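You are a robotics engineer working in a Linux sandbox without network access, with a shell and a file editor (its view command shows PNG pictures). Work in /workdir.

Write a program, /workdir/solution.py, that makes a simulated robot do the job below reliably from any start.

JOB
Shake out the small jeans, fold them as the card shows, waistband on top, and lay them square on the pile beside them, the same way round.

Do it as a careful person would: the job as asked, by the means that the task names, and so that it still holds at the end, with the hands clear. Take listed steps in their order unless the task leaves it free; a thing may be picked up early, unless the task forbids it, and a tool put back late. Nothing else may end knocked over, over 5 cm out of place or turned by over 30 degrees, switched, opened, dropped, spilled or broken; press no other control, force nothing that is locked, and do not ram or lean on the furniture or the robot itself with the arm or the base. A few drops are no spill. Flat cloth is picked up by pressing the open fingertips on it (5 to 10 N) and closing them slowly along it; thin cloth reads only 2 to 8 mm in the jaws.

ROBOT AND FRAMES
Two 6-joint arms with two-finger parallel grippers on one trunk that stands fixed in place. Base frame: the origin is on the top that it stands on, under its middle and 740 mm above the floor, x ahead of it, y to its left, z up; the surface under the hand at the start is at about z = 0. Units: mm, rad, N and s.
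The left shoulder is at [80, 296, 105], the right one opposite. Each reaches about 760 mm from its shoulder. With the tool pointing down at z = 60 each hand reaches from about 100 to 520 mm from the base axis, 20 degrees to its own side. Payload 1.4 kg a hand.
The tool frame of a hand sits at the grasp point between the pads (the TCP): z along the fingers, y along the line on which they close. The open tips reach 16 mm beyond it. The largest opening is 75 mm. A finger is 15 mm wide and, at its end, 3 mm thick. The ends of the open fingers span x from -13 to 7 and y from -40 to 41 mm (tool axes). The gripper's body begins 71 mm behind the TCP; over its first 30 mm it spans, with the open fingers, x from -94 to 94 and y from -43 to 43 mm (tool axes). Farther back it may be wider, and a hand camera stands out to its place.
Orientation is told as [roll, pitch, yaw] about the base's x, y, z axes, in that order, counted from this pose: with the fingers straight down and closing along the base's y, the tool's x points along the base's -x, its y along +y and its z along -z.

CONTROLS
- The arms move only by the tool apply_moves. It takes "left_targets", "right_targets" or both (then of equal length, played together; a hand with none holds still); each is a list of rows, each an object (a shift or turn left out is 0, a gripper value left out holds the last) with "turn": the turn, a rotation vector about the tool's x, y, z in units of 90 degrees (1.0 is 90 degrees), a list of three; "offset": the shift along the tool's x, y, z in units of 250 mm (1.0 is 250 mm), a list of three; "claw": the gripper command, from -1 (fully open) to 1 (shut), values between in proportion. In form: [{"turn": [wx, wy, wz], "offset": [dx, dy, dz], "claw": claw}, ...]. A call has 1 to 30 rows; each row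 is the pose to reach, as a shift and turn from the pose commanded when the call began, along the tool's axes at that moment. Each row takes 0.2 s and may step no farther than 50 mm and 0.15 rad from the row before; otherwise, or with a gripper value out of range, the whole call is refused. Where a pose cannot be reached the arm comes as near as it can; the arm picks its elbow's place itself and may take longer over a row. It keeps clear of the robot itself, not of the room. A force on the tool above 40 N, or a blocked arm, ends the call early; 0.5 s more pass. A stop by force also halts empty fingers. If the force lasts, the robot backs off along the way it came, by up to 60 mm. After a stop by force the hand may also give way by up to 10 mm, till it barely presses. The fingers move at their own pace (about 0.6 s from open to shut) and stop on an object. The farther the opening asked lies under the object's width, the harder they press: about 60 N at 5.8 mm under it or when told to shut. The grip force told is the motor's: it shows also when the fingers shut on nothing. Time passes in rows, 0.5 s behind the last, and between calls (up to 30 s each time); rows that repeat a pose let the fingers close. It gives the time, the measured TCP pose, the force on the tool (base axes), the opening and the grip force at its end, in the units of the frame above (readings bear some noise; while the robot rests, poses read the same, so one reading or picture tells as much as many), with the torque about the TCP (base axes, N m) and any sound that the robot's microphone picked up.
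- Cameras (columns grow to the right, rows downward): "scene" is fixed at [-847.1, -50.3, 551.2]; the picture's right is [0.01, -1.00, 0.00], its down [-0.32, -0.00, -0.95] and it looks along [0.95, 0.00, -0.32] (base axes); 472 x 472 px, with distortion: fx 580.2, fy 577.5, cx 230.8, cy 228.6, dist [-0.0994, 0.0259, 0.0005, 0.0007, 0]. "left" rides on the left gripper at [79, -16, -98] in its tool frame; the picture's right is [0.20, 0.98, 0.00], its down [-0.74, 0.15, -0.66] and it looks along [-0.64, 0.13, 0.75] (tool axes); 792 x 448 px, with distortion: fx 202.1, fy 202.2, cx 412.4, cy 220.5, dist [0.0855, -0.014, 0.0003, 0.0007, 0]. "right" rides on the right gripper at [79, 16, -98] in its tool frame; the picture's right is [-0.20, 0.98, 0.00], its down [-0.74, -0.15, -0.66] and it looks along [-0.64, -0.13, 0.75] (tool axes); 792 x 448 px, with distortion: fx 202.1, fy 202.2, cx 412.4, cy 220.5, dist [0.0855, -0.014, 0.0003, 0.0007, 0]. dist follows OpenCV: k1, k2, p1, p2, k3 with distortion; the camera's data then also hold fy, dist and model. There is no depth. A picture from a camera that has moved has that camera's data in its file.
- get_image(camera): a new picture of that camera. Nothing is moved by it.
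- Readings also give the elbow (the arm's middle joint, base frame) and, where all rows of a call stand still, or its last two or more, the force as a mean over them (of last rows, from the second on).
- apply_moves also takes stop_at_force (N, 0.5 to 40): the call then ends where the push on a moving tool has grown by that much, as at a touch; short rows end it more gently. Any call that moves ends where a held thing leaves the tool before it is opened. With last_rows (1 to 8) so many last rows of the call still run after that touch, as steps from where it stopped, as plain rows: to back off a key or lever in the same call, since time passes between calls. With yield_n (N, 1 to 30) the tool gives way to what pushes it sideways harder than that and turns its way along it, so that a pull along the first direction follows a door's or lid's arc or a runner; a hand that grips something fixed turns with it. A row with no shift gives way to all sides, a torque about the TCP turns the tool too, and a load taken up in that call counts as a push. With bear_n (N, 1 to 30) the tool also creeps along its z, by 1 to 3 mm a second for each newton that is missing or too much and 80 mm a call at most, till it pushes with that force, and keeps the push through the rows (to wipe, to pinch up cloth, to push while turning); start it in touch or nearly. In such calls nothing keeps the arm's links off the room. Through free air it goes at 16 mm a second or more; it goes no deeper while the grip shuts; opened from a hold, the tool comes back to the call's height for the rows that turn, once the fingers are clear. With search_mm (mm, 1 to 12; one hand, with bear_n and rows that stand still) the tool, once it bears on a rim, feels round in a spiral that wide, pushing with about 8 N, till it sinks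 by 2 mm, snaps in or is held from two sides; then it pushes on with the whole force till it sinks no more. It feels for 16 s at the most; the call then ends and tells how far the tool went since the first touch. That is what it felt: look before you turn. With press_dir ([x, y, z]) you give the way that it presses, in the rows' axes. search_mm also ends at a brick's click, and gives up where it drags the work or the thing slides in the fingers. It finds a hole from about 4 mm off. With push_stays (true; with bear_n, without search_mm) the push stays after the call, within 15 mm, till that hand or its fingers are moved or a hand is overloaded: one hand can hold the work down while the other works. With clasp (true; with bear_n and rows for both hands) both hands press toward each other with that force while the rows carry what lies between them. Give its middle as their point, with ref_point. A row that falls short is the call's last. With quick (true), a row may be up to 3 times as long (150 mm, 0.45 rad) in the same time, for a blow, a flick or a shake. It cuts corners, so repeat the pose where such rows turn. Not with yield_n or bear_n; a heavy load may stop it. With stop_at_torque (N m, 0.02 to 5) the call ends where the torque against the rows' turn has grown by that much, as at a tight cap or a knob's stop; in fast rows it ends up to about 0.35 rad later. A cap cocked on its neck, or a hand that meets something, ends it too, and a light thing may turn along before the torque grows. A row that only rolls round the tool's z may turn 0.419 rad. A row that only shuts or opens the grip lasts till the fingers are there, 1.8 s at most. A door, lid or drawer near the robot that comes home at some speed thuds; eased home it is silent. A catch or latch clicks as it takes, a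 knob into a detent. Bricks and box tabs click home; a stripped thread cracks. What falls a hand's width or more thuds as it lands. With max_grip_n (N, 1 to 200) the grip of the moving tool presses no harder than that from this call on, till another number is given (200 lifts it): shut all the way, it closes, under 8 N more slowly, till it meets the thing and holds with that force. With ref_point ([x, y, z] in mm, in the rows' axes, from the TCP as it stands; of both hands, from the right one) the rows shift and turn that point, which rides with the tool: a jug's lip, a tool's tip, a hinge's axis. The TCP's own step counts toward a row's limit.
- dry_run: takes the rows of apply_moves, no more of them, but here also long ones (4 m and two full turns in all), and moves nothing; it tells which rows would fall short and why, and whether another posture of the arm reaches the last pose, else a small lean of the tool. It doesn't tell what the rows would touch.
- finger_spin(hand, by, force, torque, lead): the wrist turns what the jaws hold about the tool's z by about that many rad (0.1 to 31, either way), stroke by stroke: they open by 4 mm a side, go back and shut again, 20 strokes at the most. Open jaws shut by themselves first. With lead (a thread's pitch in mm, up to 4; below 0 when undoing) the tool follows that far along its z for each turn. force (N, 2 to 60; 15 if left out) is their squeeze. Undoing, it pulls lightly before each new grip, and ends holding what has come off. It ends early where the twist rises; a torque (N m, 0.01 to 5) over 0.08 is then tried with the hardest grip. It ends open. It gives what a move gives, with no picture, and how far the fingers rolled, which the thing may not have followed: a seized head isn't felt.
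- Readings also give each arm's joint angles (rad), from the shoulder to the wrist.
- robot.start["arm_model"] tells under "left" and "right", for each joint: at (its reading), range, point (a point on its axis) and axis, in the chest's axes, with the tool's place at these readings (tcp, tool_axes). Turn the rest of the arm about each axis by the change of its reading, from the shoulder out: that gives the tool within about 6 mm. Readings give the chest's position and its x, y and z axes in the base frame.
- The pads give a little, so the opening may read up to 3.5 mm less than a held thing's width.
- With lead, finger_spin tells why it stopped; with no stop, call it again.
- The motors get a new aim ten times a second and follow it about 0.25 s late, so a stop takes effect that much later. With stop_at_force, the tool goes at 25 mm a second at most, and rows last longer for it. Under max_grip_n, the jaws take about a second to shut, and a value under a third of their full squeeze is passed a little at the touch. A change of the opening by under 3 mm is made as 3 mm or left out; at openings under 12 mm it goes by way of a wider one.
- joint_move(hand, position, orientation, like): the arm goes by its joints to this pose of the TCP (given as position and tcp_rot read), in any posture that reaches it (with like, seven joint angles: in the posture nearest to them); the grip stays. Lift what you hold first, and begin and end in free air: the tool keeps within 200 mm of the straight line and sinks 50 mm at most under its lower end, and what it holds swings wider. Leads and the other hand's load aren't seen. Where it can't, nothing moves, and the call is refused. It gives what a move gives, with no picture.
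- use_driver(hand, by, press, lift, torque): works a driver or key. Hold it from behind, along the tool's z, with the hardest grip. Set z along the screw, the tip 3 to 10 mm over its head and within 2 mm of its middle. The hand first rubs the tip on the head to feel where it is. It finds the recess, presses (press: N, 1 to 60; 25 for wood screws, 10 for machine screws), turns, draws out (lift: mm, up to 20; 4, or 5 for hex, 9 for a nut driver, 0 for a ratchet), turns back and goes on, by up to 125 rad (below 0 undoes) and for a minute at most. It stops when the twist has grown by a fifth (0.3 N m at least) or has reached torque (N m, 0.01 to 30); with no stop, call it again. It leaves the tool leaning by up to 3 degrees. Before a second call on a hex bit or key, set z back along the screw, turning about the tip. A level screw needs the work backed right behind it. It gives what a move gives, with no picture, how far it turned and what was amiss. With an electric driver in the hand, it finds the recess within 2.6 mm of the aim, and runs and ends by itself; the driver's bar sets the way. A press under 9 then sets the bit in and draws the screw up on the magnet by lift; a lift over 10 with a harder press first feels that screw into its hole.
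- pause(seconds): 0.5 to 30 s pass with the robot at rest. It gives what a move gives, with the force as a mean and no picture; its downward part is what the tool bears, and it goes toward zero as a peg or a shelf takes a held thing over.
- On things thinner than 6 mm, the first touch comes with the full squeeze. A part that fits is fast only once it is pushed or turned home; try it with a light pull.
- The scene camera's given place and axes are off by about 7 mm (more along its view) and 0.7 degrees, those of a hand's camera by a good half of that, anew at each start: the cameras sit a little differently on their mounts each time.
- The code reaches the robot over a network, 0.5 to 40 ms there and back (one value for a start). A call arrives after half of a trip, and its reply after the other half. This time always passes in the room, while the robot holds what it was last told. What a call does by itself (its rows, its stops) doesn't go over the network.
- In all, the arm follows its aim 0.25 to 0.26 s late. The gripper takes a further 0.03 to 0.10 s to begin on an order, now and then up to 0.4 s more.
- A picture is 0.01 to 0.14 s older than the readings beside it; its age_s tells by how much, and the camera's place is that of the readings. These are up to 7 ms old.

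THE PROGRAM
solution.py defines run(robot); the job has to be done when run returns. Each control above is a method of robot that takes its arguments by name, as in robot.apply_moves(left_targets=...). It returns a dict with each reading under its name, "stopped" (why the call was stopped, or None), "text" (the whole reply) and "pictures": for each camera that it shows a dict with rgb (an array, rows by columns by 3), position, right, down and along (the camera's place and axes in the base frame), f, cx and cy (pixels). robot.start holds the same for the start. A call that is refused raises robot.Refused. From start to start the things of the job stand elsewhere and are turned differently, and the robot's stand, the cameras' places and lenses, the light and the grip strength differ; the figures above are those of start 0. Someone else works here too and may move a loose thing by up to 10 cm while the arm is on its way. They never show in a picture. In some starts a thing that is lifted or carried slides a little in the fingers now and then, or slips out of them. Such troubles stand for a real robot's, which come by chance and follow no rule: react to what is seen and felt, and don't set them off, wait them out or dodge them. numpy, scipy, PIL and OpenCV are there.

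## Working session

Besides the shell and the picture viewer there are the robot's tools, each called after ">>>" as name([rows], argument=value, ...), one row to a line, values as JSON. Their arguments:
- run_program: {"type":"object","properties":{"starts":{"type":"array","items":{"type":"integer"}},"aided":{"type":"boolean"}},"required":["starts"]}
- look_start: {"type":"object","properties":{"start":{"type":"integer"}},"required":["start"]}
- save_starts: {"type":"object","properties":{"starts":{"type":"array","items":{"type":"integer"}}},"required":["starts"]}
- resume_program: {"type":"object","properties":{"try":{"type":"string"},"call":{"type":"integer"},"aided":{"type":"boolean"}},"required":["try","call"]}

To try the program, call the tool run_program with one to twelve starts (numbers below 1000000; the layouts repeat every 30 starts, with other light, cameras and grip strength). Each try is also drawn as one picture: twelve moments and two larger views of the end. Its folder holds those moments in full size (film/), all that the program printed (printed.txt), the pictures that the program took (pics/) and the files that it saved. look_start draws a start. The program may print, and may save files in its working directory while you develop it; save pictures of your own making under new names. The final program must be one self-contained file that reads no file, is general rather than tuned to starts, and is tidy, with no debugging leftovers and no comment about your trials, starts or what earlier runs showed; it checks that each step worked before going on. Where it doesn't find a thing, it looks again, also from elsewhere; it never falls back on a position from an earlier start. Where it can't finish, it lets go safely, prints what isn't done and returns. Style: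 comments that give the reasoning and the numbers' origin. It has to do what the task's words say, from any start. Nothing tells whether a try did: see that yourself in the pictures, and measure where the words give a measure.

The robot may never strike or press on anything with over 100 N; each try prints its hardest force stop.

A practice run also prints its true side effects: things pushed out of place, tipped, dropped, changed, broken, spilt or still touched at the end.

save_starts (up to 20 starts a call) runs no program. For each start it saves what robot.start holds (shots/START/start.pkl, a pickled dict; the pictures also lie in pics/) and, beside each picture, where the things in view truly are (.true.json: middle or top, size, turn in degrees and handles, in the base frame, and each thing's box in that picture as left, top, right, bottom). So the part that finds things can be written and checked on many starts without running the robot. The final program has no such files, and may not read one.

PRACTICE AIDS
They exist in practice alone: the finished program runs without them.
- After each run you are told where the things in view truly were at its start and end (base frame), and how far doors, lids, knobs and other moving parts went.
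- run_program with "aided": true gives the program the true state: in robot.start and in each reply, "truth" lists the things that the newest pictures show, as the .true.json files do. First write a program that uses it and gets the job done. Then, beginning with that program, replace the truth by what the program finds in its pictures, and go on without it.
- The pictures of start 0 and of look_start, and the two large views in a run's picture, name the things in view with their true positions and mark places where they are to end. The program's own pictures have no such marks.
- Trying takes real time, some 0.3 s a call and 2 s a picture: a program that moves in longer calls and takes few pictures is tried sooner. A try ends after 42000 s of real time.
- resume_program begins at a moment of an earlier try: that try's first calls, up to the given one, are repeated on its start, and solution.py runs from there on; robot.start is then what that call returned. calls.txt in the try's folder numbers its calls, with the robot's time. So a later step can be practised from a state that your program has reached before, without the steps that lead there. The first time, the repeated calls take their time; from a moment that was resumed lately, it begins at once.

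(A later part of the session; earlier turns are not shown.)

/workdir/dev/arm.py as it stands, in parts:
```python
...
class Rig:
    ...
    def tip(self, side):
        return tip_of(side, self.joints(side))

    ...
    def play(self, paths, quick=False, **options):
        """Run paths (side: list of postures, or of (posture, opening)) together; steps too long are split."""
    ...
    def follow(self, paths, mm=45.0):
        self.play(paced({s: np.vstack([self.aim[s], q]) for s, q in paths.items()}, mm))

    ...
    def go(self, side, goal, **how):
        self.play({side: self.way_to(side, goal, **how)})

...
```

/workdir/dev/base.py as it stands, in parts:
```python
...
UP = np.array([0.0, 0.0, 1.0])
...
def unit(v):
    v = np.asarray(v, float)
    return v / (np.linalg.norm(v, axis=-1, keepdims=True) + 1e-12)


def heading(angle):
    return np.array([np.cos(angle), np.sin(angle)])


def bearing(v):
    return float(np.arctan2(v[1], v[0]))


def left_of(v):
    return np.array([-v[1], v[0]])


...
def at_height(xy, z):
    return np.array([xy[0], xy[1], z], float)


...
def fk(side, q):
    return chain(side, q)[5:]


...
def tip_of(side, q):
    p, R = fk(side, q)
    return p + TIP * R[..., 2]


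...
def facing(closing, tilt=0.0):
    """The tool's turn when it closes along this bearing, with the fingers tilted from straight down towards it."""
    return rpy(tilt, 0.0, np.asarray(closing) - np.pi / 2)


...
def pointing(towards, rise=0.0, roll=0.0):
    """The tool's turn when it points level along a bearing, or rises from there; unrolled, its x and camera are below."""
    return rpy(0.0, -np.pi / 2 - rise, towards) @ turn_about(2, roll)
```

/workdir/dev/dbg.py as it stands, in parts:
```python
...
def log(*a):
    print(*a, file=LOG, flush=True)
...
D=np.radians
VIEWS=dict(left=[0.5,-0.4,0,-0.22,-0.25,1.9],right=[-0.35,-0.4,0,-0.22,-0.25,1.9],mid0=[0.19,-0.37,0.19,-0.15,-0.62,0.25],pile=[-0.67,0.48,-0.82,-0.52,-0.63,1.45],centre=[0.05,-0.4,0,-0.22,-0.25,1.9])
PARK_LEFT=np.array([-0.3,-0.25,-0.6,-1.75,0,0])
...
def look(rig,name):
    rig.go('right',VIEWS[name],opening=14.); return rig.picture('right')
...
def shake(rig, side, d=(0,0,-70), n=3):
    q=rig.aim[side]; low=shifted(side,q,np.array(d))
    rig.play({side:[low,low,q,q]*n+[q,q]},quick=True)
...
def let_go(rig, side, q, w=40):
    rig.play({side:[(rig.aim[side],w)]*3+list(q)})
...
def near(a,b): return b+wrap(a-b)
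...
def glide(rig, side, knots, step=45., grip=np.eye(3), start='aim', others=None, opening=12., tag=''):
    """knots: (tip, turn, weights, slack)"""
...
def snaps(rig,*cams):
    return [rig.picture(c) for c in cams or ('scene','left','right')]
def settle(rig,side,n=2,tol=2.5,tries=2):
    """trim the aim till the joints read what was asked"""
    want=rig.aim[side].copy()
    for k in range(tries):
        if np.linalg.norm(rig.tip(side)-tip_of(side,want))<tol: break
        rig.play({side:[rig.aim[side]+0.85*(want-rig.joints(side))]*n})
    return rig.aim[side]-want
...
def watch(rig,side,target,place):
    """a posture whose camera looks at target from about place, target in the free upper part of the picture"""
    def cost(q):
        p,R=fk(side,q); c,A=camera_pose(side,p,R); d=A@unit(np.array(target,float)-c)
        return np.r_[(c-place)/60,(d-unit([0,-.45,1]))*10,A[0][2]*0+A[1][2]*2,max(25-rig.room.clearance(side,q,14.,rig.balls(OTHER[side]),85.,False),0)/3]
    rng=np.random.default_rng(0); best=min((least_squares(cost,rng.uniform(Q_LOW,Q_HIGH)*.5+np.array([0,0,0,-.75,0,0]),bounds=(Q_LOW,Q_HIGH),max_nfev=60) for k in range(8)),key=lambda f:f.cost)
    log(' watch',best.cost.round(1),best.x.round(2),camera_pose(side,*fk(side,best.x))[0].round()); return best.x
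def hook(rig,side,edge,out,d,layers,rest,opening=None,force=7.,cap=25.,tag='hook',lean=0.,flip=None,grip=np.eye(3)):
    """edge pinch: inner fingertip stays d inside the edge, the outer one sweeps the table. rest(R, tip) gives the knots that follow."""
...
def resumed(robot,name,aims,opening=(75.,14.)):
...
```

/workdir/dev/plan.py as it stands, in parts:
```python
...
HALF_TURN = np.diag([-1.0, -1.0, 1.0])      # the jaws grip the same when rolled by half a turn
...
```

```bash
cd /workdir/dev; cat grid.py upright.py fake.py mk.sh crops.py mont.py r1.py r2.py; ls ../runs | head -100
```

```text
# grid.py RUN "k1,k2,.." starts... : plan views (rows=starts, cols=k-th right picture) with truth marks. env O,S,B (box x0,x1,y0,y1),K,Z
exec(open('/workdir/dev/tools.py').read())
run=sys.argv[1]; ks=list(map(int,sys.argv[2].split(','))); S=float(os.environ.get('S',.55)); b=list(map(int,os.environ.get('B','40,520,-520,140').split(','))); X,Y=b[:2],b[2:]
rows=[]
for s in sys.argv[3:]:
    d=glob.glob(f'/workdir/runs/{run}_*start{s}')[0]; fs=[f for f in sorted(glob.glob(d+'/pics/*right.png')) if '/000_' not in f]; L=[l for l in open(d+'/log.txt') if 'pic right' in l]; r=[]
    for k in ks:
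        if not -len(fs)<=k<len(fs): r.append(np.zeros((len(np.arange(X[1],X[0],-1/S)),len(np.arange(Y[1],Y[0],-1/S)),3),np.uint8)); continue
        im=plan(load(fs[k]),z=float(os.environ.get('Z',10)),x=X,y=Y,s=S,grid=0); l=L[k]
        if '{' in l:
            t=eval(l[l.index('{'):])
            for q,c in zip(t['own_corners']+[t['neck']],[(0,255,0),(255,255,0),(0,0,255),(255,0,255),(0,255,255)]): mark(im,q,X,Y,S,c)
        cv2.putText(im,f'{s}:{k}',(5,16),0,.5,(0,0,255),2); r.append(im)
    rows.append(np.hstack(r))
K=int(os.environ.get('K',1))
while len(rows)%K: rows.append(rows[0]*0)
cv2.imwrite('/workdir/tmp/'+os.environ.get('O','a')+'.png',np.vstack([np.hstack(rows[i:i+K]) for i in range(0,len(rows),K)]))
# upright.py out cols scale files: re-project hand pictures to an upright virtual camera looking at a target (env T=x,y,z ; F focal ; WH)
exec(open('/workdir/dev/tools.py').read())
out,cols=sys.argv[1],int(sys.argv[2]); T=np.array(list(map(float,os.environ.get('T','280,-200,330').split(',')))); W,H=map(int,os.environ.get('WH','300,620').split(',')); S=float(os.environ.get('S',.85)); ims=[]
for f in sys.argv[3:]:
    if not os.path.exists(f): ims.append(np.zeros((H,W,3),np.uint8)); continue
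    p=load(f); n=unit((T-p['position'])*[1,1,0]); r=np.cross(n,UP)
    a,b=np.meshgrid((np.arange(W)-W/2)/S,(H/2-np.arange(H))/S); uv=project(p,T+a[...,None]*r+b[...,None]*UP).astype(np.float32)
    im=cv2.remap(p['rgb'][:,:,::-1],uv[...,0],uv[...,1],cv2.INTER_CUBIC)
    for z in range(0,701,100): y=int(H/2-(z-T[2])*S); cv2.line(im,(0,y),(12,y),(0,255,255)); cv2.putText(im,str(z),(14,y+4),0,.35,(0,255,255))
    cv2.putText(im,f.split('/')[-3].replace('_start',':')+' '+f.split('/')[-1][:5],(50,14),0,.45,(0,0,255)); ims.append(im)
while len(ims)%cols: ims.append(ims[0]*0)
cv2.imwrite('/workdir/tmp/'+out+'.png',np.vstack([np.hstack(ims[i:i+cols]) for i in range(0,len(ims),cols)]))
# kinematic stand-in for the robot: checks that the program runs, no cloth
import sys,os,pickle,json,runpy,time,numpy as np
st=int(sys.argv[1]); d=f'/workdir/tmp/fake_start{st}'; os.makedirs(d,exist_ok=True); os.chdir(d)
G=runpy.run_path('/workdir/solution.py')
OLD=runpy.run_path('/workdir/dev/base_v1.py')
class Fake:
    class Refused(Exception): pass
    def __init__(s):
        s.start=pickle.load(open(f'/workdir/shots/{st%30}/start.pkl','rb')); T={}
        for c in('scene','left','right'):
            for t in json.load(open(f'/workdir/shots/{st%30}/pics/000_{c}.true.json'))['things']: T[t['name'],t['centre'][2]]=t
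        s.start['truth']=list(T.values()); s.s=dict(s.start)
    def apply_moves(s,quick=False,**k):
        s.s=dict(s.s); txt=''
        for side in('left','right'):
            rows=k.get(side+'_targets')
            if not rows: continue
            p0=np.array(s.s[side+'_position']); R0=G['rpy'](*s.s[side+'_tcp_rot'])
            pp,RR=p0,R0; assert len(rows)<=30
            for i,r in enumerate(rows):
                p=p0+R0@np.array(r['offset'])*250; R=R0@G['rotmat'](np.array(r['turn'])*np.pi/2); q,m=OLD['ik'](side,p,R)
                if m<-0.02: txt+=f' reach {side} {i} {m:.2f}'
                k3=3 if quick else 1
                assert np.linalg.norm(p-pp)<=50*k3 and np.linalg.norm(G['rotvec'](RR.T@R))<=.15*k3,(i,np.linalg.norm(p-pp),np.linalg.norm(G['rotvec'](RR.T@R)))
                pp,RR=p,R
            g=1 if side=='right' else -1
            s.s[side+'_position']=p; s.s[side+'_tcp_rot']=G['Rotation'].from_matrix(R@G['TOOL_DOWN']).as_euler('xyz')
            s.s[side+'_joint angles']=[g*q[0],q[1],0,q[2]+np.pi/2,q[3]+np.pi/2,g*q[4]+np.pi/2,g*q[5]]; s.s[side+'_gripper_width']=max(8,round(37.5*(1-r['claw'])))
            n=len(rows)
        s.s['t']=round(s.s['t']+n*.2+.5,1); s.s['text']=txt; return s.s
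    def get_image(s,camera): return {'pictures':{camera:s.start['pictures'][camera]},'truth':s.start['truth']}
    def pause(s,seconds): return s.s
G['run'](Fake())
#!/bin/bash
# usage: mk.sh part1 part2 ... -> solution.py
cd /workdir/dev; cat "$@" > ../solution.py; python3 -m py_compile ../solution.py
# crops.py RUN cam "i,j,k" x0,y0,x1,y1 scale starts... : rows = starts, columns = pictures
import sys,glob,cv2,numpy as np,os
run,cam,idx,box,sc=sys.argv[1:6]; x0,y0,x1,y1=map(int,box.split(',')); sc=float(sc); rows=[]
for s in sys.argv[6:]:
    fs=sorted(glob.glob(f'/workdir/runs/{run}_start{s}/pics/*_{cam}.png'))[1:]; r=[]
    for i in map(int,idx.split(',')):
        im=cv2.imread(fs[i])[y0:y1,x0:x1] if -len(fs)<=i<len(fs) else np.zeros((y1-y0,x1-x0,3),np.uint8)
        im=cv2.resize(im,None,fx=sc,fy=sc,interpolation=cv2.INTER_AREA if sc<1 else cv2.INTER_CUBIC); cv2.putText(im,f'{s}:{i}',(3,14),0,.5,(0,0,255),1); r.append(im)
    rows.append(np.hstack(r))
k=int(os.environ.get('K',1))
while len(rows)%k: rows.append(rows[0]*0)
cv2.imwrite('/workdir/tmp/'+os.environ.get('O','a')+'.png',np.vstack([np.hstack(rows[i:i+k]) for i in range(0,len(rows),k)]))
import sys,cv2,numpy as np
# mont.py out cols scale files...
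out,cols,sc=sys.argv[1],int(sys.argv[2]),float(sys.argv[3])
ims=[]
for f in sys.argv[4:]:
    im=cv2.imread(f); im=cv2.resize(im,None,fx=sc,fy=sc,interpolation=cv2.INTER_AREA if sc<1 else cv2.INTER_CUBIC)
    cv2.putText(im,f.split('/')[-1][:-4],(4,16),0,0.5,(0,0,255),1); ims.append(im)
H=max(i.shape[0] for i in ims); W=max(i.shape[1] for i in ims)
ims=[cv2.copyMakeBorder(i,0,H-i.shape[0],0,W-i.shape[1],0) for i in ims]
while len(ims)%cols: ims.append(np.zeros_like(ims[0]))
cv2.imwrite(out,np.vstack([np.hstack(ims[r:r+cols]) for r in range(0,len(ims),cols)]))

@guarded
def run(robot):
    rig=resumed(robot,'012_start112',(PARK_LEFT,VIEWS['centre']))
    known=[look(rig,'left'),look(rig,'right')]
    first=dict(rig.first['pictures']['left'],joints=joints_of('left',rig.first['left_joint angles']),camera='left')
    rig.go('left',LVIEWS[0],opening=14.); survey_left(rig,first,known)
    c1,c2=np.array([278.,-334]),np.array([360.,-139]); n=left_of(unit(c2-c1))
    air(rig,np.array([303.,-226]),n)

def resumed112(robot):
    rig=Rig(robot)
    BIAS['right']=np.array([0,1.39003747e-03,-1.88148188e-03,-2.27665118e-02,-5.80600289e-02,5.78500531e-02]); SHIFT['right']=np.array([-5.869,-12.241,2.189]); rig.mount=np.array([3.997,.152,-2.95,3.446e-03,1.325e-03,8.68e-04])
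    if 'fake' not in os.getcwd():
        for s,q in (('left',PARK_LEFT),('right',np.array(VIEWS['centre'],float))): rig.aim[s]=q; rig.sent[s]=as_read(s,q)
    rig.opening['right']=14.
    a=heading(D(-49)); rig.room.card=(np.array([532.,-91])-96.5*left_of(a),a); rig.room.pile=(np.array([494.,-481]),heading(D(45)),123,98,77)
    return rig
@guarded
def run(robot):
    rig=resumed112(robot); V=run_no()
    rig.go('left',watch(rig,'left',(290,-200,330),np.array([250,130,420.])),opening=14.)
    if robot.start['t']>80 or V==99:
        c1,c2=np.array([343.,-223]),np.array([366.,-134]); out=-left_of(unit(c2-c1)); e=np.array([355.,-178])+out*6
        up=lambda F:[(np.array([300,-170,300.]),facing(bearing(out),D(30))@F,(1,.1,.1),10),(np.array([250,-130,650.]),facing(bearing(out),D(100))@F,(2,.1,.1),10)]
        q,i=hook(rig,'right',e,out,(22,40)[V%2],4,up)
        rig.follow({'right':q[:i[0]+1]}); snaps(rig); rig.follow({'right':q[i[0]:]}); shake(rig,'right',n=2); snaps(rig)
        return
    c1,c2=np.array([278.,-334]),np.array([360.,-139]); n=left_of(unit(c2-c1)); g=np.array([303.,-226]); out=bearing(-n); lean=D((0,35)[V%2]); ax=(4,2,2)
    C=lambda dip:pointing(out,D(-dip))
    q,i=glide(rig,'right',[(at_height(g,5),C(90),30,1),(at_height(g,45),C(90),20,1),(at_height(g,90),C(85),(4,1,1),4),(at_height(g,160),C(80),ax,4),(at_height(g+10*n,280),C(60),ax,6),(at_height(g+30*n,400),C(40),ax,10),(at_height(g+50*n,520),C(30),ax,10),(at_height(g+70*n,625),C(25),ax,5)],start=None,grip=turn_about(1,lean),tag='ridge')
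    pinch(rig,'right',q,70.); a=0
    for b in i[3:]:
        rig.follow({'right':q[a:b+1]}); snaps(rig); a=b
    shake(rig,'right',n=2); snaps(rig)
003_start0
004_start0
005_start17
006_start12
006_start16
006_start18
006_start8
007_start107
007_start137
007_start167
007_start17
007_start197
007_start227
007_start257
007_start287
007_start317
007_start347
007_start47
007_start77
008_start0
008_start125
008_start156
008_start187
008_start218
008_start249
008_start287
008_start31
008_start317
008_start347
008_start62
008_start94
009_start102
009_start12
009_start132
009_start162
009_start192
009_start222
009_start252
009_start282
009_start312
009_start342
009_start42
009_start72
010_start0
010_start124
010_start155
010_start186
010_start217
010_start248
010_start279
010_start31
010_start310
010_start341
010_start62
010_start93
011_start112
011_start128
011_start162
011_start198
011_start232
011_start248
011_start282
011_start318
011_start352
011_start42
011_start78
011_start8
012_start112
012_start144
012_start175
012_start190
012_start210
012_start248
012_start282
012_start318
012_start352
012_start42
012_start78
012_start8
013_start112
014_start112
015_start112
016_start112
```

View /workdir/start0/pics/000_scene.png

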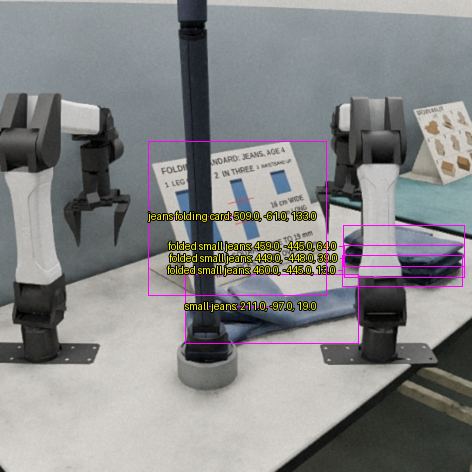

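```bash
cd /workdir; cat dev/tools.py; ls runs/012_start112 runs/012_start112/pics; O=a S=0.8 K=1 python3 dev/grid.py 012 "3,4,5,6" 112 318
```

```text
import sys,json,pickle,glob,os
exec(open('/workdir/dev/base.py').read()); exec(open('/workdir/dev/vis.py').read())
np.set_printoptions(precision=2,suppress=True,linewidth=170)
def load(f):
    d=json.load(open(f[:-4]+'.json')); d={k:(np.array(v) if isinstance(v,list) else v) for k,v in d.items()}
    d['rgb']=cv2.imread(f)[:,:,::-1].copy()
    c=os.path.dirname(f)+'/../cams.pkl'
    d['camera']=f[:-4].split('_')[-1]
    if os.path.exists(c) and not f.endswith('scene.png'):
        for k,v in pickle.load(open(c,'rb')):
            if np.abs(k-d['position']).max()<0.11: d.update(v)
    return d
def plan(pic,z=0,x=(-250,750),y=(-750,450),s=1.0,grid=100):
    X,Y=np.meshgrid(np.arange(x[1],x[0],-1/s),np.arange(y[1],y[0],-1/s),indexing='ij')
    uv=project(pic,np.stack([X,Y,np.full_like(X,z)],-1)).astype(np.float32)
    im=cv2.remap(pic['rgb'][:,:,::-1],uv[...,0],uv[...,1],cv2.INTER_CUBIC)
    if grid:
        o=im.copy()
        for gx in range(-1000,1000,grid):
            r=int((x[1]-gx)*s); cv2.line(o,(0,r),(9999,r),(0,255,255),1); cv2.putText(im,str(gx),(2,r-2),0,.4,(0,0,255)); cv2.putText(o,str(gx),(2,r-2),0,.4,(0,0,255))
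            c=int((y[1]-gx)*s); cv2.line(o,(c,0),(c,9999),(0,255,255),1); cv2.putText(im,str(gx),(c+2,12),0,.4,(0,0,255)); cv2.putText(o,str(gx),(c+2,12),0,.4,(0,0,255))
        im=cv2.addWeighted(im,.7,o,.3,0)
    return im
def mark(im,p,x=(-250,750),y=(-750,450),s=1.0,col=(0,0,255),txt=None):
    q=(int((y[1]-p[1])*s),int((x[1]-p[0])*s)); cv2.circle(im,q,3,col,-1)
    if txt: cv2.putText(im,txt,q,0,.45,col)
runs/012_start112:
cal.pkl
calls.txt
cams.pkl
film
film.png
log.txt
pics
printed.txt
solution.py

runs/012_start112/pics:
000_left.json
000_left.png
000_right.json
000_right.png
000_scene.json
000_scene.png
004_right.json
004_right.png
006_right.json
006_right.png
009_right.json
009_right.png
011_right.json
011_right.png
020_right.json
020_right.png
029_scene.json
029_scene.png
031_scene.json
031_scene.png
036_right.json
036_right.png
046_right.json
046_right.png
054_scene.json
054_scene.png
056_scene.json
056_scene.png
057_right.json
057_right.png
062_right.json
062_right.png
064_right.json
064_right.png
071_scene.json
071_scene.png
073_scene.json
073_scene.png
075_right.json
075_right.png
078_right.json
078_right.png
```

View /workdir/tmp/a.png

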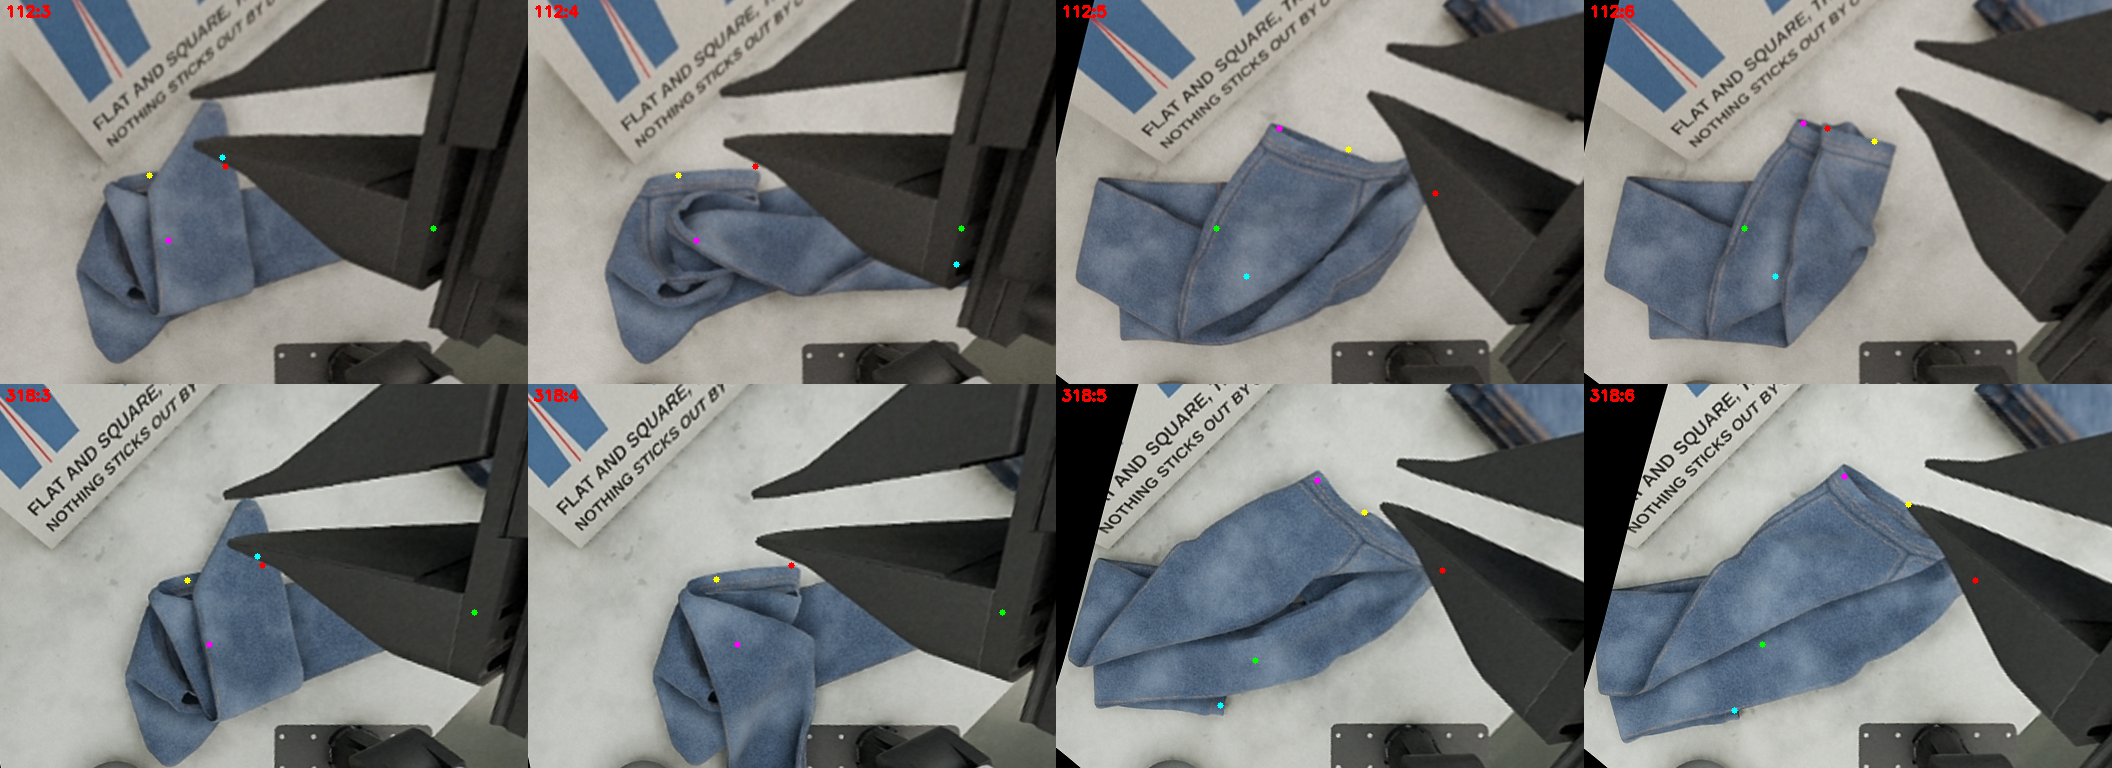

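```bash
cd /workdir; for s in 144 175 190 210 248 282 318 352; do echo == $s; grep -n -E "spread|HELD|pic scene" runs/012_start$s/log.txt | sed -n 2,5p | cut -c1-220; grep -B1 "pic scene" runs/012_start$s/log.txt | head -1 | cut -c1-150; done; fs=""; for s in 144 175 190 210 248 282 318 352; do fs="$fs $(ls runs/012_start$s/pics/*scene.png | sed -n 2p)"; done; T=190,-70,380 WH=240,640 S=0.95 python3 dev/upright.py a 8 $fs
```

```text
== 144
22:spread 0 15 0 hand 1.0
31:HELD 2.7 err [-7.6 -5.5  1. ]
34:23 pic scene {'top_z': 656, 'own_corners': [[157, -144, 5], [122, -16, 46], [182, -72, 654], [233, -103, 457]], 'neck': [213, -109, 538]}
36:25 pic scene {'top_z': 170, 'own_corners': [[163, -148, 7], [128, -20, 1], [215, -241, 168], [244, -176, 7]], 'neck': [279, -212, 66]}
22 move t 58.4 wall 818 | tip [198, -72, 658] F [0.4, 0.6, -3.7] w 3.4 
== 175
24:spread 0 15 0 hand 1.0
31:HELD 8.7 err [-5.9 -0.2 -0.8]
34:23 pic scene {'top_z': 662, 'own_corners': [[188, -116, 5], [127, -76, 53], [184, -71, 655], [254, -83, 470]], 'neck': [229, -96, 545]}
36:25 pic scene {'top_z': 175, 'own_corners': [[192, -108, 8], [132, -45, 7], [216, -243, 172], [226, -185, 2]], 'neck': [269, -225, 61]}
22 move t 58.2 wall 539 | tip [199, -67, 657] F [-0.6, 0.3, -2.7] w 1.8 
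== 190
22:spread 0 15 1 hand 1.0
31:HELD 2.2 err [-7.  -4.9  2.1]
34:23 pic scene {'top_z': 664, 'own_corners': [[157, -98, 4], [142, -18, 53], [180, -67, 657], [236, -103, 466]], 'neck': [207, -108, 542]}
36:25 pic scene {'top_z': 201, 'own_corners': [[160, -104, 8], [133, -28, 1], [367, -155, 195], [345, -128, 4]], 'neck': [385, -157, 72]}
22 move t 57.7 wall 760 | tip [196, -69, 663] F [-0.6, -0.2, -4.6] w 2.2 
== 210
24:spread 0 15 1 hand 1.0
33:HELD 2.2 err [-7.6 -4.1 -0.9]
36:24 pic scene {'top_z': 660, 'own_corners': [[170, -111, 5], [129, -68, 49], [185, -69, 654], [252, -102, 470]], 'neck': [215, -107, 538]}
38:26 pic scene {'top_z': 207, 'own_corners': [[177, -103, 8], [143, -43, 2], [368, -159, 200], [377, -120, 12]], 'neck': [365, -165, 75]}
23 move t 58.4 wall 503 | tip [199, -67, 656] F [0.6, -0.5, -3.6] w 2.1 
== 248
24:spread 0 15 2 hand 1.0
31:HELD 2.2 err [-5.   0.6 -2.9]
34:23 pic scene {'top_z': 669, 'own_corners': [[152, -94, 2], [140, -30, 50], [175, -71, 662], [219, -114, 469]], 'neck': [199, -114, 548]}
36:25 pic scene {'top_z': 197, 'own_corners': [[160, -102, 6], [129, -34, 5], [377, -192, 195], [335, -167, 3]], 'neck': [375, -201, 70]}
22 move t 57.6 wall 492 | tip [195, -68, 661] F [-0.6, 0.2, -3.9] w 2.2 
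== 282
22:spread 0 15 2 hand 1.0
29:HELD 2.2 err [-5.9 -1.4  0.1]
32:22 pic scene {'top_z': 665, 'own_corners': [[165, -104, 4], [137, -71, 49], [182, -69, 657], [229, -108, 472]], 'neck': [199, -107, 540]}
34:24 pic scene {'top_z': 197, 'own_corners': [[169, -101, 7], [145, -52, 2], [376, -191, 193], [368, -156, 8]], 'neck': [341, -188, 72]}
21 move t 56.1 wall 504 | tip [199, -65, 659] F [-0.9, 0.0, -2.8] w 2.2 
== 318
24:spread 0 30 1 hand 1.0
33:HELD 2.0 err [-6.8 -4.1 -0.1]
36:24 pic scene {'top_z': 660, 'own_corners': [[167, -102, 2], [135, -48, 46], [180, -76, 643], [245, -72, 473]], 'neck': [225, -99, 531]}
38:26 pic scene {'top_z': 205, 'own_corners': [[175, -108, 6], [118, -59, 13], [373, -168, 190], [359, -103, 20]], 'neck': [364, -162, 64]}
23 move t 59.6 wall 850 | tip [194, -66, 656] F [-1.0, -0.9, -3.4] w 1.7 
== 352
22:spread 0 30 1 hand 1.0
29:HELD 1.6 err [-8.6 -3.4  5. ]
32:22 pic scene {'top_z': 661, 'own_corners': [[176, -81, 2], [141, -62, 48], [189, -76, 644], [248, -87, 478]], 'neck': [214, -110, 525]}
34:24 pic scene {'top_z': 199, 'own_corners': [[182, -86, 3], [156, -54, 2], [364, -166, 183], [382, -128, 16]], 'neck': [380, -171, 58]}
21 move t 57.8 wall 516 | tip [197, -67, 659] F [-0.3, -0.1, -3.3] w 1.6 
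```

View /workdir/tmp/a.png

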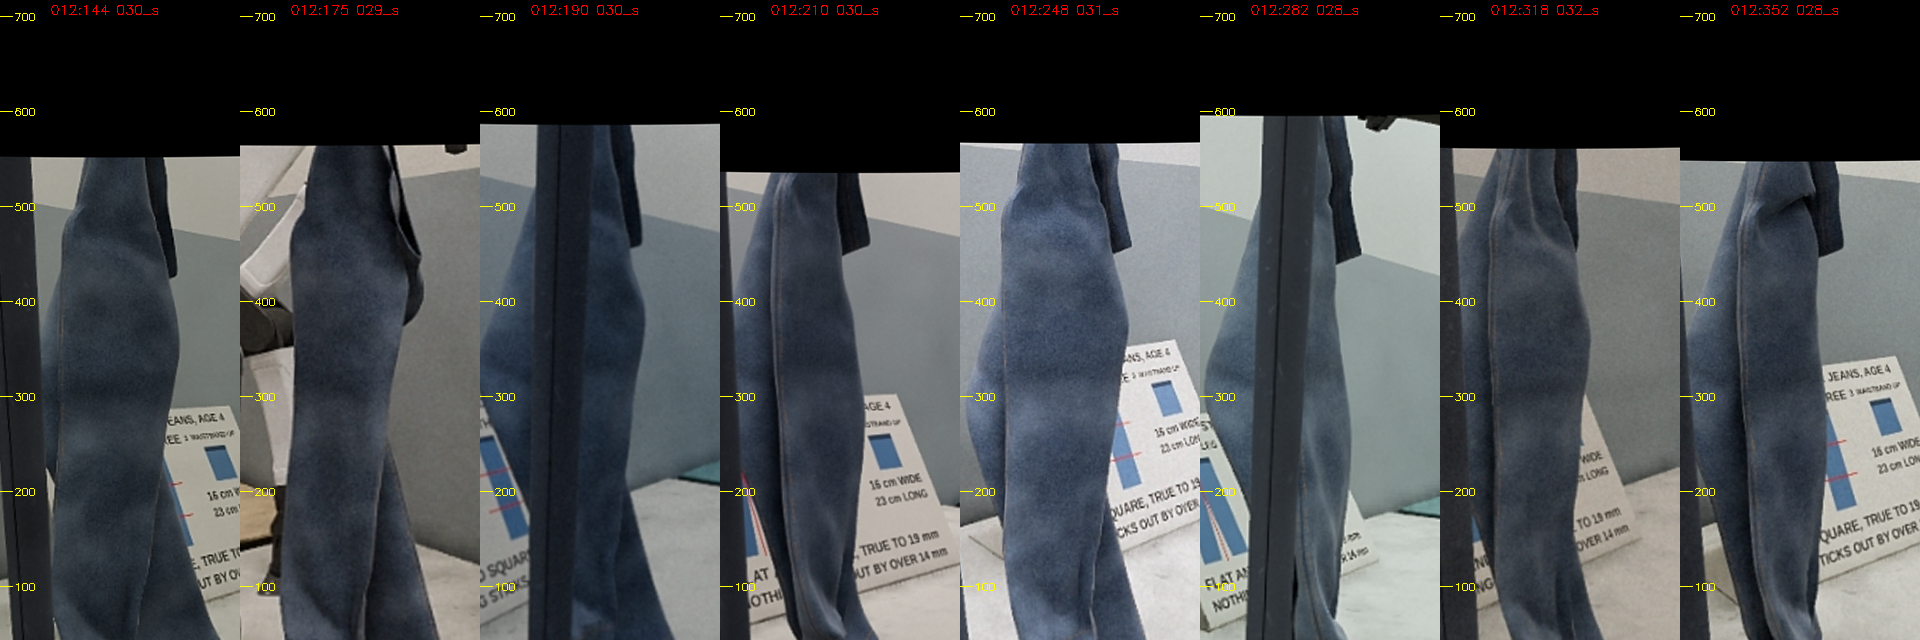

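```bash
cd /workdir
cat > dev/late.py <<'E'

def H3(az): return at_height(heading(az),0)
def frame(z,x):
    z=unit(z); x=unit(x-(x@z)*z); return np.stack([x,np.cross(z,x),z],1)
def flip_for(out,l):
    return np.eye(3) if facing(bearing(out))[:2,0]@l>0 else HALF_TURN
def halve(rig,cl,cr,l,d=22.,s=22.,over=12.):
    b=unit(cr-cl); az=bearing(-b); g=cl+s*l+d*b; e=cr+s*l-(d-over)*b; M=lambda k,z:at_height(g+(e-g)*k,z); firm=(8,.3,.3)
    rest=lambda F:[(M(.2,80),facing(az,0)@F,firm,5),(M(.55,95),facing(az,D(15))@F,firm,5),(M(.9,55),facing(az,D(30))@F,firm,4),(M(1,14),facing(az,D(35))@F,(20,2,2),2),
                   (M(1,40)+at_height(25*b,0),facing(az,D(35))@F,3,3),(M(1,110)+at_height(40*b,0),facing(az,D(25))@F,1,5)]
    q,i=hook(rig,'right',cl+s*l,-b,d,2,rest,tag='halve')
    rig.follow({'right':q[:i[3]+1]},30); let_go(rig,'right',q[i[3]+1:],18)
def corners(rig,c,b,l,d=30.,s=22.,skew=0.,top=(270,-190,660.),rise=D(30)):
    out=-b*np.cos(skew)+l*np.sin(skew); F=flip_for(out,l); az=bearing(b); top=np.array(top); g=at_height(c+s*l+d*b,0); end=near(D(20),az)
    rest=lambda F:[(g+150*UP-at_height(-l*30,0),frame(H3(az)-UP,at_height(l,-.3)),(1,.3,.3),8),((g+top)/2+30*UP,pointing((az+end)/2,D(-10)),(1,.3,.3),10),(top,pointing(end,rise),(3,3,3),5)]
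    q,i=hook(rig,'right',c+s*l,out,d,4,rest,tag='corners',flip=F)
    rig.follow({'right':q[:i[0]+1]}); snaps(rig,'scene','left'); rig.follow({'right':q[i[0]:]}); snaps(rig,'scene','left')
    shake(rig,'right',n=3); snaps(rig,'scene','left')
def zlay(rig,w=-12.,hem=-10.,hang=590.,watching=True):
    m,v=rig.room.pile[:2]; top=rig.room.pile[4]; u=-left_of(v); az=bearing(u); T=lambda t,z,s=0:at_height(m+v*t+u*(w+s),top+z)
    C=lambda rise,roll=0,yaw=0:pointing(az+D(yaw),D(rise),D(roll)); W=(1,20,1); r=tip_of('right',rig.aim['right'])
    arc=lambda a:(T(-112+212*np.sin(D(a)),24+212*np.cos(D(a))),C(-25*a/90,-a*.9),(3,6,3),1.5)
    K=[(r+10*UP,fk('right',rig.aim['right'])[1],.3,8),(T(hem-15,hang+25),C(25),W,2),(T(hem+10,hang-10),C(25),W,2),(T(135,hang-(115-hem)-5),C(10),W,2),
       (T(20,hang-(115-hem)-75),C(0,10),W,2),(T(-135,236),C(0,10),W,2),arc(15),arc(40),arc(65),arc(86)]
    K+=[(K[-1][0]-at_height(u*55,-25),K[-1][1],(5,2,2),2),(K[-1][0]-at_height(u*90,-120),K[-1][1],.3,5)]
    q,i=glide(rig,'right',K,tag='zlay')
    rig.follow({'right':q[:i[1]+1]},35)
    if watching: rig.go('left',watch(rig,'left',T(0,200),np.array([250,-50,470.])),opening=14.)
    off=settle(rig,'right'); snaps(rig,'scene','left')
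    rig.follow({'right':q[i[1]:i[3]+1]+off},25); snaps(rig,'scene','left')
    fade=np.linspace(1,.6,i[5]-i[3]+1)[:,None]; rig.follow({'right':q[i[3]:i[5]+1]+off*fade},30); snaps(rig,'scene','left')
    fade=np.linspace(.6,.4,i[9]-i[5]+1)[:,None]; rig.follow({'right':q[i[5]:i[9]+1]+off*fade},25); snaps(rig); log('end err',(rig.tip('right')-tip_of('right',q[i[9]])).round(1))
    rig.play({'right':[(rig.aim['right'],18.)]}); rig.follow({'right':q[i[9]:]+off*.3},25); snaps(rig,'left')
E
cat > dev/r3.py <<'E'

@guarded
def run(robot):
    rig=resumed(robot,'012_start112',(PARK_LEFT,VIEWS['centre']))
    rig.go('left',watch(rig,'left',(280,-200,330),np.array([200,130,430.])),opening=14.)
    cl,cr=np.array([370.,-134]),np.array([279.,-345]); b=unit(cr-cl); l=-left_of(b)
    halve(rig,cl,cr,l); look(rig,'centre')
    corners(rig,cr,-b,l); zlay(rig); look(rig,'pile'); snaps(rig,'scene')
E
cd dev; ./mk.sh base.py plan.py arm.py vis.py see.py cal.py dbg.py late.py r3.py; cd ..; python3 dev/fake.py 112; cat tmp/fake_start112/log.txt | cut -c1-330 | grep -v "pic "; O=a S=2 B=150,420,-420,-80 Z=3 python3 dev/grid.py 012 5 112
```

```text
 watch 0.0 [-0.38 -0.08 -0.12 -0.73  1.18 -0.97] [200. 130. 430.]
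1 move t 2.7 wall 0 | tip [396, -296, 107] F [-0.6, 0.0, -0.7] w 75.0 
 plan halve right 7.6 tip err [0, 0, 0, 0, 0, 0, 0, 0, 0, 0, 0] axes err [[3, 5, 6], [1, 2, 2], [2, 3, 3], [6, 13, 14], [5, 14, 14], [1, 2, 2], [1, 2, 3], [1, 6, 6], [1, 6, 6], [2, 5, 5], [6, 2, 6]]
 plan halve right 20.5 tip err [0, 0, 0, 0, 0, 1, 0, 0, 0, 0, 0] axes err [[5, 6, 5], [4, 4, 2], [4, 4, 2], [3, 4, 5], [4, 5, 6], [5, 20, 20], [10, 37, 37], [14, 59, 59], [21, 57, 58], [37, 43, 42], [44, 35, 36]]
2 move t 4.6 wall 2 | tip [351, -123, 25] F [-0.6, 0.0, -0.7] w 50.0 
3 move t 5.7 wall 2 | tip [350, -126, -9] F [-0.6, 0.0, -0.7] w 50.0 
  contact err [ -1.   -3.3 -12.4]
5 move t 7.8 wall 2 | tip [344, -142, -9] F [-0.6, 0.0, -0.7] w 8.0 
HELD 8.0 err [  1.7   0.8 -13.7]
7 move t 10.5 wall 2 | tip [263, -327, 14] F [-0.6, 0.0, -0.7] w 8.0 
8 move t 12.2 wall 2 | tip [247, -364, 110] F [-0.6, 0.0, -0.7] w 18.0 
9 move t 14.9 wall 2 | tip [323, -205, 323] F [-0.6, 0.0, -0.7] w 14.0 
 plan corners right 5.3 tip err [0, 0, 0, 0, 0, 0, 0, 0] axes err [[3, 1, 3], [0, 0, 0], [0, 1, 1], [0, 1, 1], [1, 2, 2], [6, 10, 12], [8, 9, 5], [6, 26, 25]]
11 move t 18.4 wall 3 | tip [259, -335, 27] F [-0.6, 0.0, -0.7] w 58.0 
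12 move t 19.5 wall 3 | tip [258, -339, -1] F [-0.6, 0.0, -0.7] w 58.0 
  contact err [-1.7 -3.9 -6.9]
14 move t 21.8 wall 3 | tip [264, -323, -3] F [-0.6, 0.0, -0.7] w 8.0 
HELD 8.0 err [ -4.6  -8.5 -11. ]
16 move t 23.1 wall 3 | tip [243, -297, 150] F [-0.6, 0.0, -0.7] w 8.0 
19 move t 26.8 wall 3 | tip [270, -190, 660] F [-0.6, 0.0, -0.7] w 8.0 
22 move t 30.1 wall 3 | tip [270, -190, 660] F [-0.6, 0.0, -0.7] w 8.0 
 plan zlay right 4.1 tip err [0, 0, 0, 0, 0, 0, 0, 0, 0, 0, 0, 0] axes err [[3, 3, 2], [14, 2, 14], [6, 0, 6], [7, 3, 7], [7, 0, 7], [4, 3, 5], [1, 1, 1], [1, 1, 1], [1, 1, 1], [2, 2, 1], [1, 1, 0], [6, 6, 8]]
25 move t 33.0 wall 5 | tip [468, -490, 692] F [-0.6, 0.0, -0.7] w 8.0 
 watch 0.0 [-1.43  0.28 -0.53 -0.93 -0.64  1.82] [250. -50. 470.]
26 move t 38.5 wall 6 | tip [468, -490, 692] F [-0.6, 0.0, -0.7] w 8.0 
29 move t 40.8 wall 6 | tip [581, -377, 537] F [-0.6, 0.0, -0.7] w 8.0 
32 move t 43.7 wall 6 | tip [390, -568, 313] F [-0.6, 0.0, -0.7] w 8.0 
35 move t 47.0 wall 6 | tip [556, -402, 116] F [-0.6, 0.0, -0.7] w 8.0 
end err [ 0. -0. -0.]
39 move t 47.7 wall 6 | tip [556, -402, 116] F [-0.6, 0.0, -0.7] w 18.0 
40 move t 49.6 wall 6 | tip [492, -339, 236] F [-0.6, 0.0, -0.7] w 18.0 
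42 move t 54.5 wall 6 | tip [536, -503, 359] F [-0.6, 0.0, -0.7] w 14.0 
```

View /workdir/tmp/a.png

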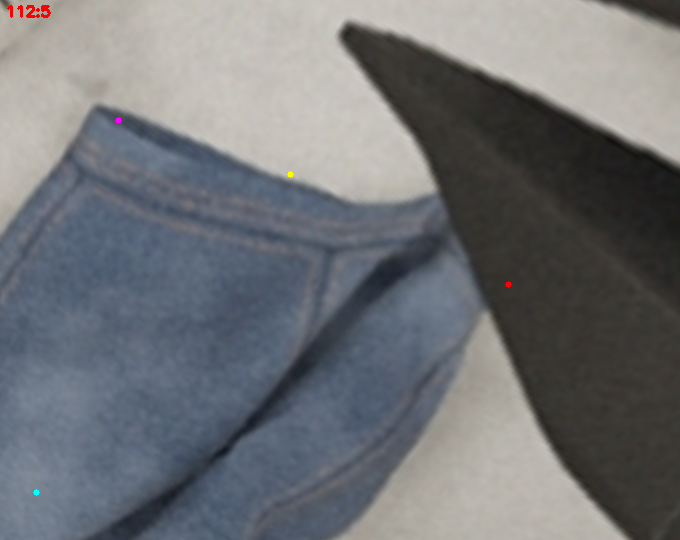

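```bash
cd /workdir/dev; sed -i 's/np.array(\[370.,-134\]),np.array(\[279.,-345\])/np.array([368.,-128]),np.array([276.,-340])/' r3.py; ./mk.sh base.py plan.py arm.py vis.py see.py cal.py dbg.py late.py r3.py
```

```text
(no output)
```

>>> resume_program(try="012_start112", call=29, aided=true)

```text
start 112: the program ran to its end; ended at 140 s after 45 calls; force stops 0; side effects: kid jeans is still touched; picture: runs/017_start112/film.png
truly, at the start (base frame, mm): small jeans middle [228.0, -111.0, 19.0], its own corners (two of the hem, then the upper outer ends) [[234.0, -402.0, 10.0], [323.0, -138.0, 5.0], [312.0, -142.0, 8.0], [219.0, -70.0, 2.0]], the middle of its top edge [301.0, -47.0, 3.0], 39% lying open; folded small jeans middle [494.0, -481.0, 64.0], turned -45.0 degrees; folded small jeans middle [484.0, -484.0, 39.0], turned -44.0 degrees; jeans folding card middle [532.0, -91.0, 133.0], turned -49.0 degrees; folded small jeans middle [495.0, -481.0, 13.0], turned -46.0 degrees
truly, at the end (base frame, mm): small jeans middle [503.0, -440.0, 102.0], its own corners (two of the hem, then the upper outer ends) [[433.0, -430.0, 80.0], [456.0, -481.0, 79.0], [531.0, -363.0, 163.0], [513.0, -351.0, 158.0]], the middle of its top edge [594.0, -361.0, 117.0], 19% lying open; folded small jeans middle [494.0, -481.0, 64.0], turned -45.0 degrees; folded small jeans middle [484.0, -484.0, 39.0], turned -44.0 degrees; folded small jeans middle [495.0, -481.0, 13.0], turned -46.0 degrees; jeans folding card middle [532.0, -91.0, 133.0], turned -49.0 degrees
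crash
```

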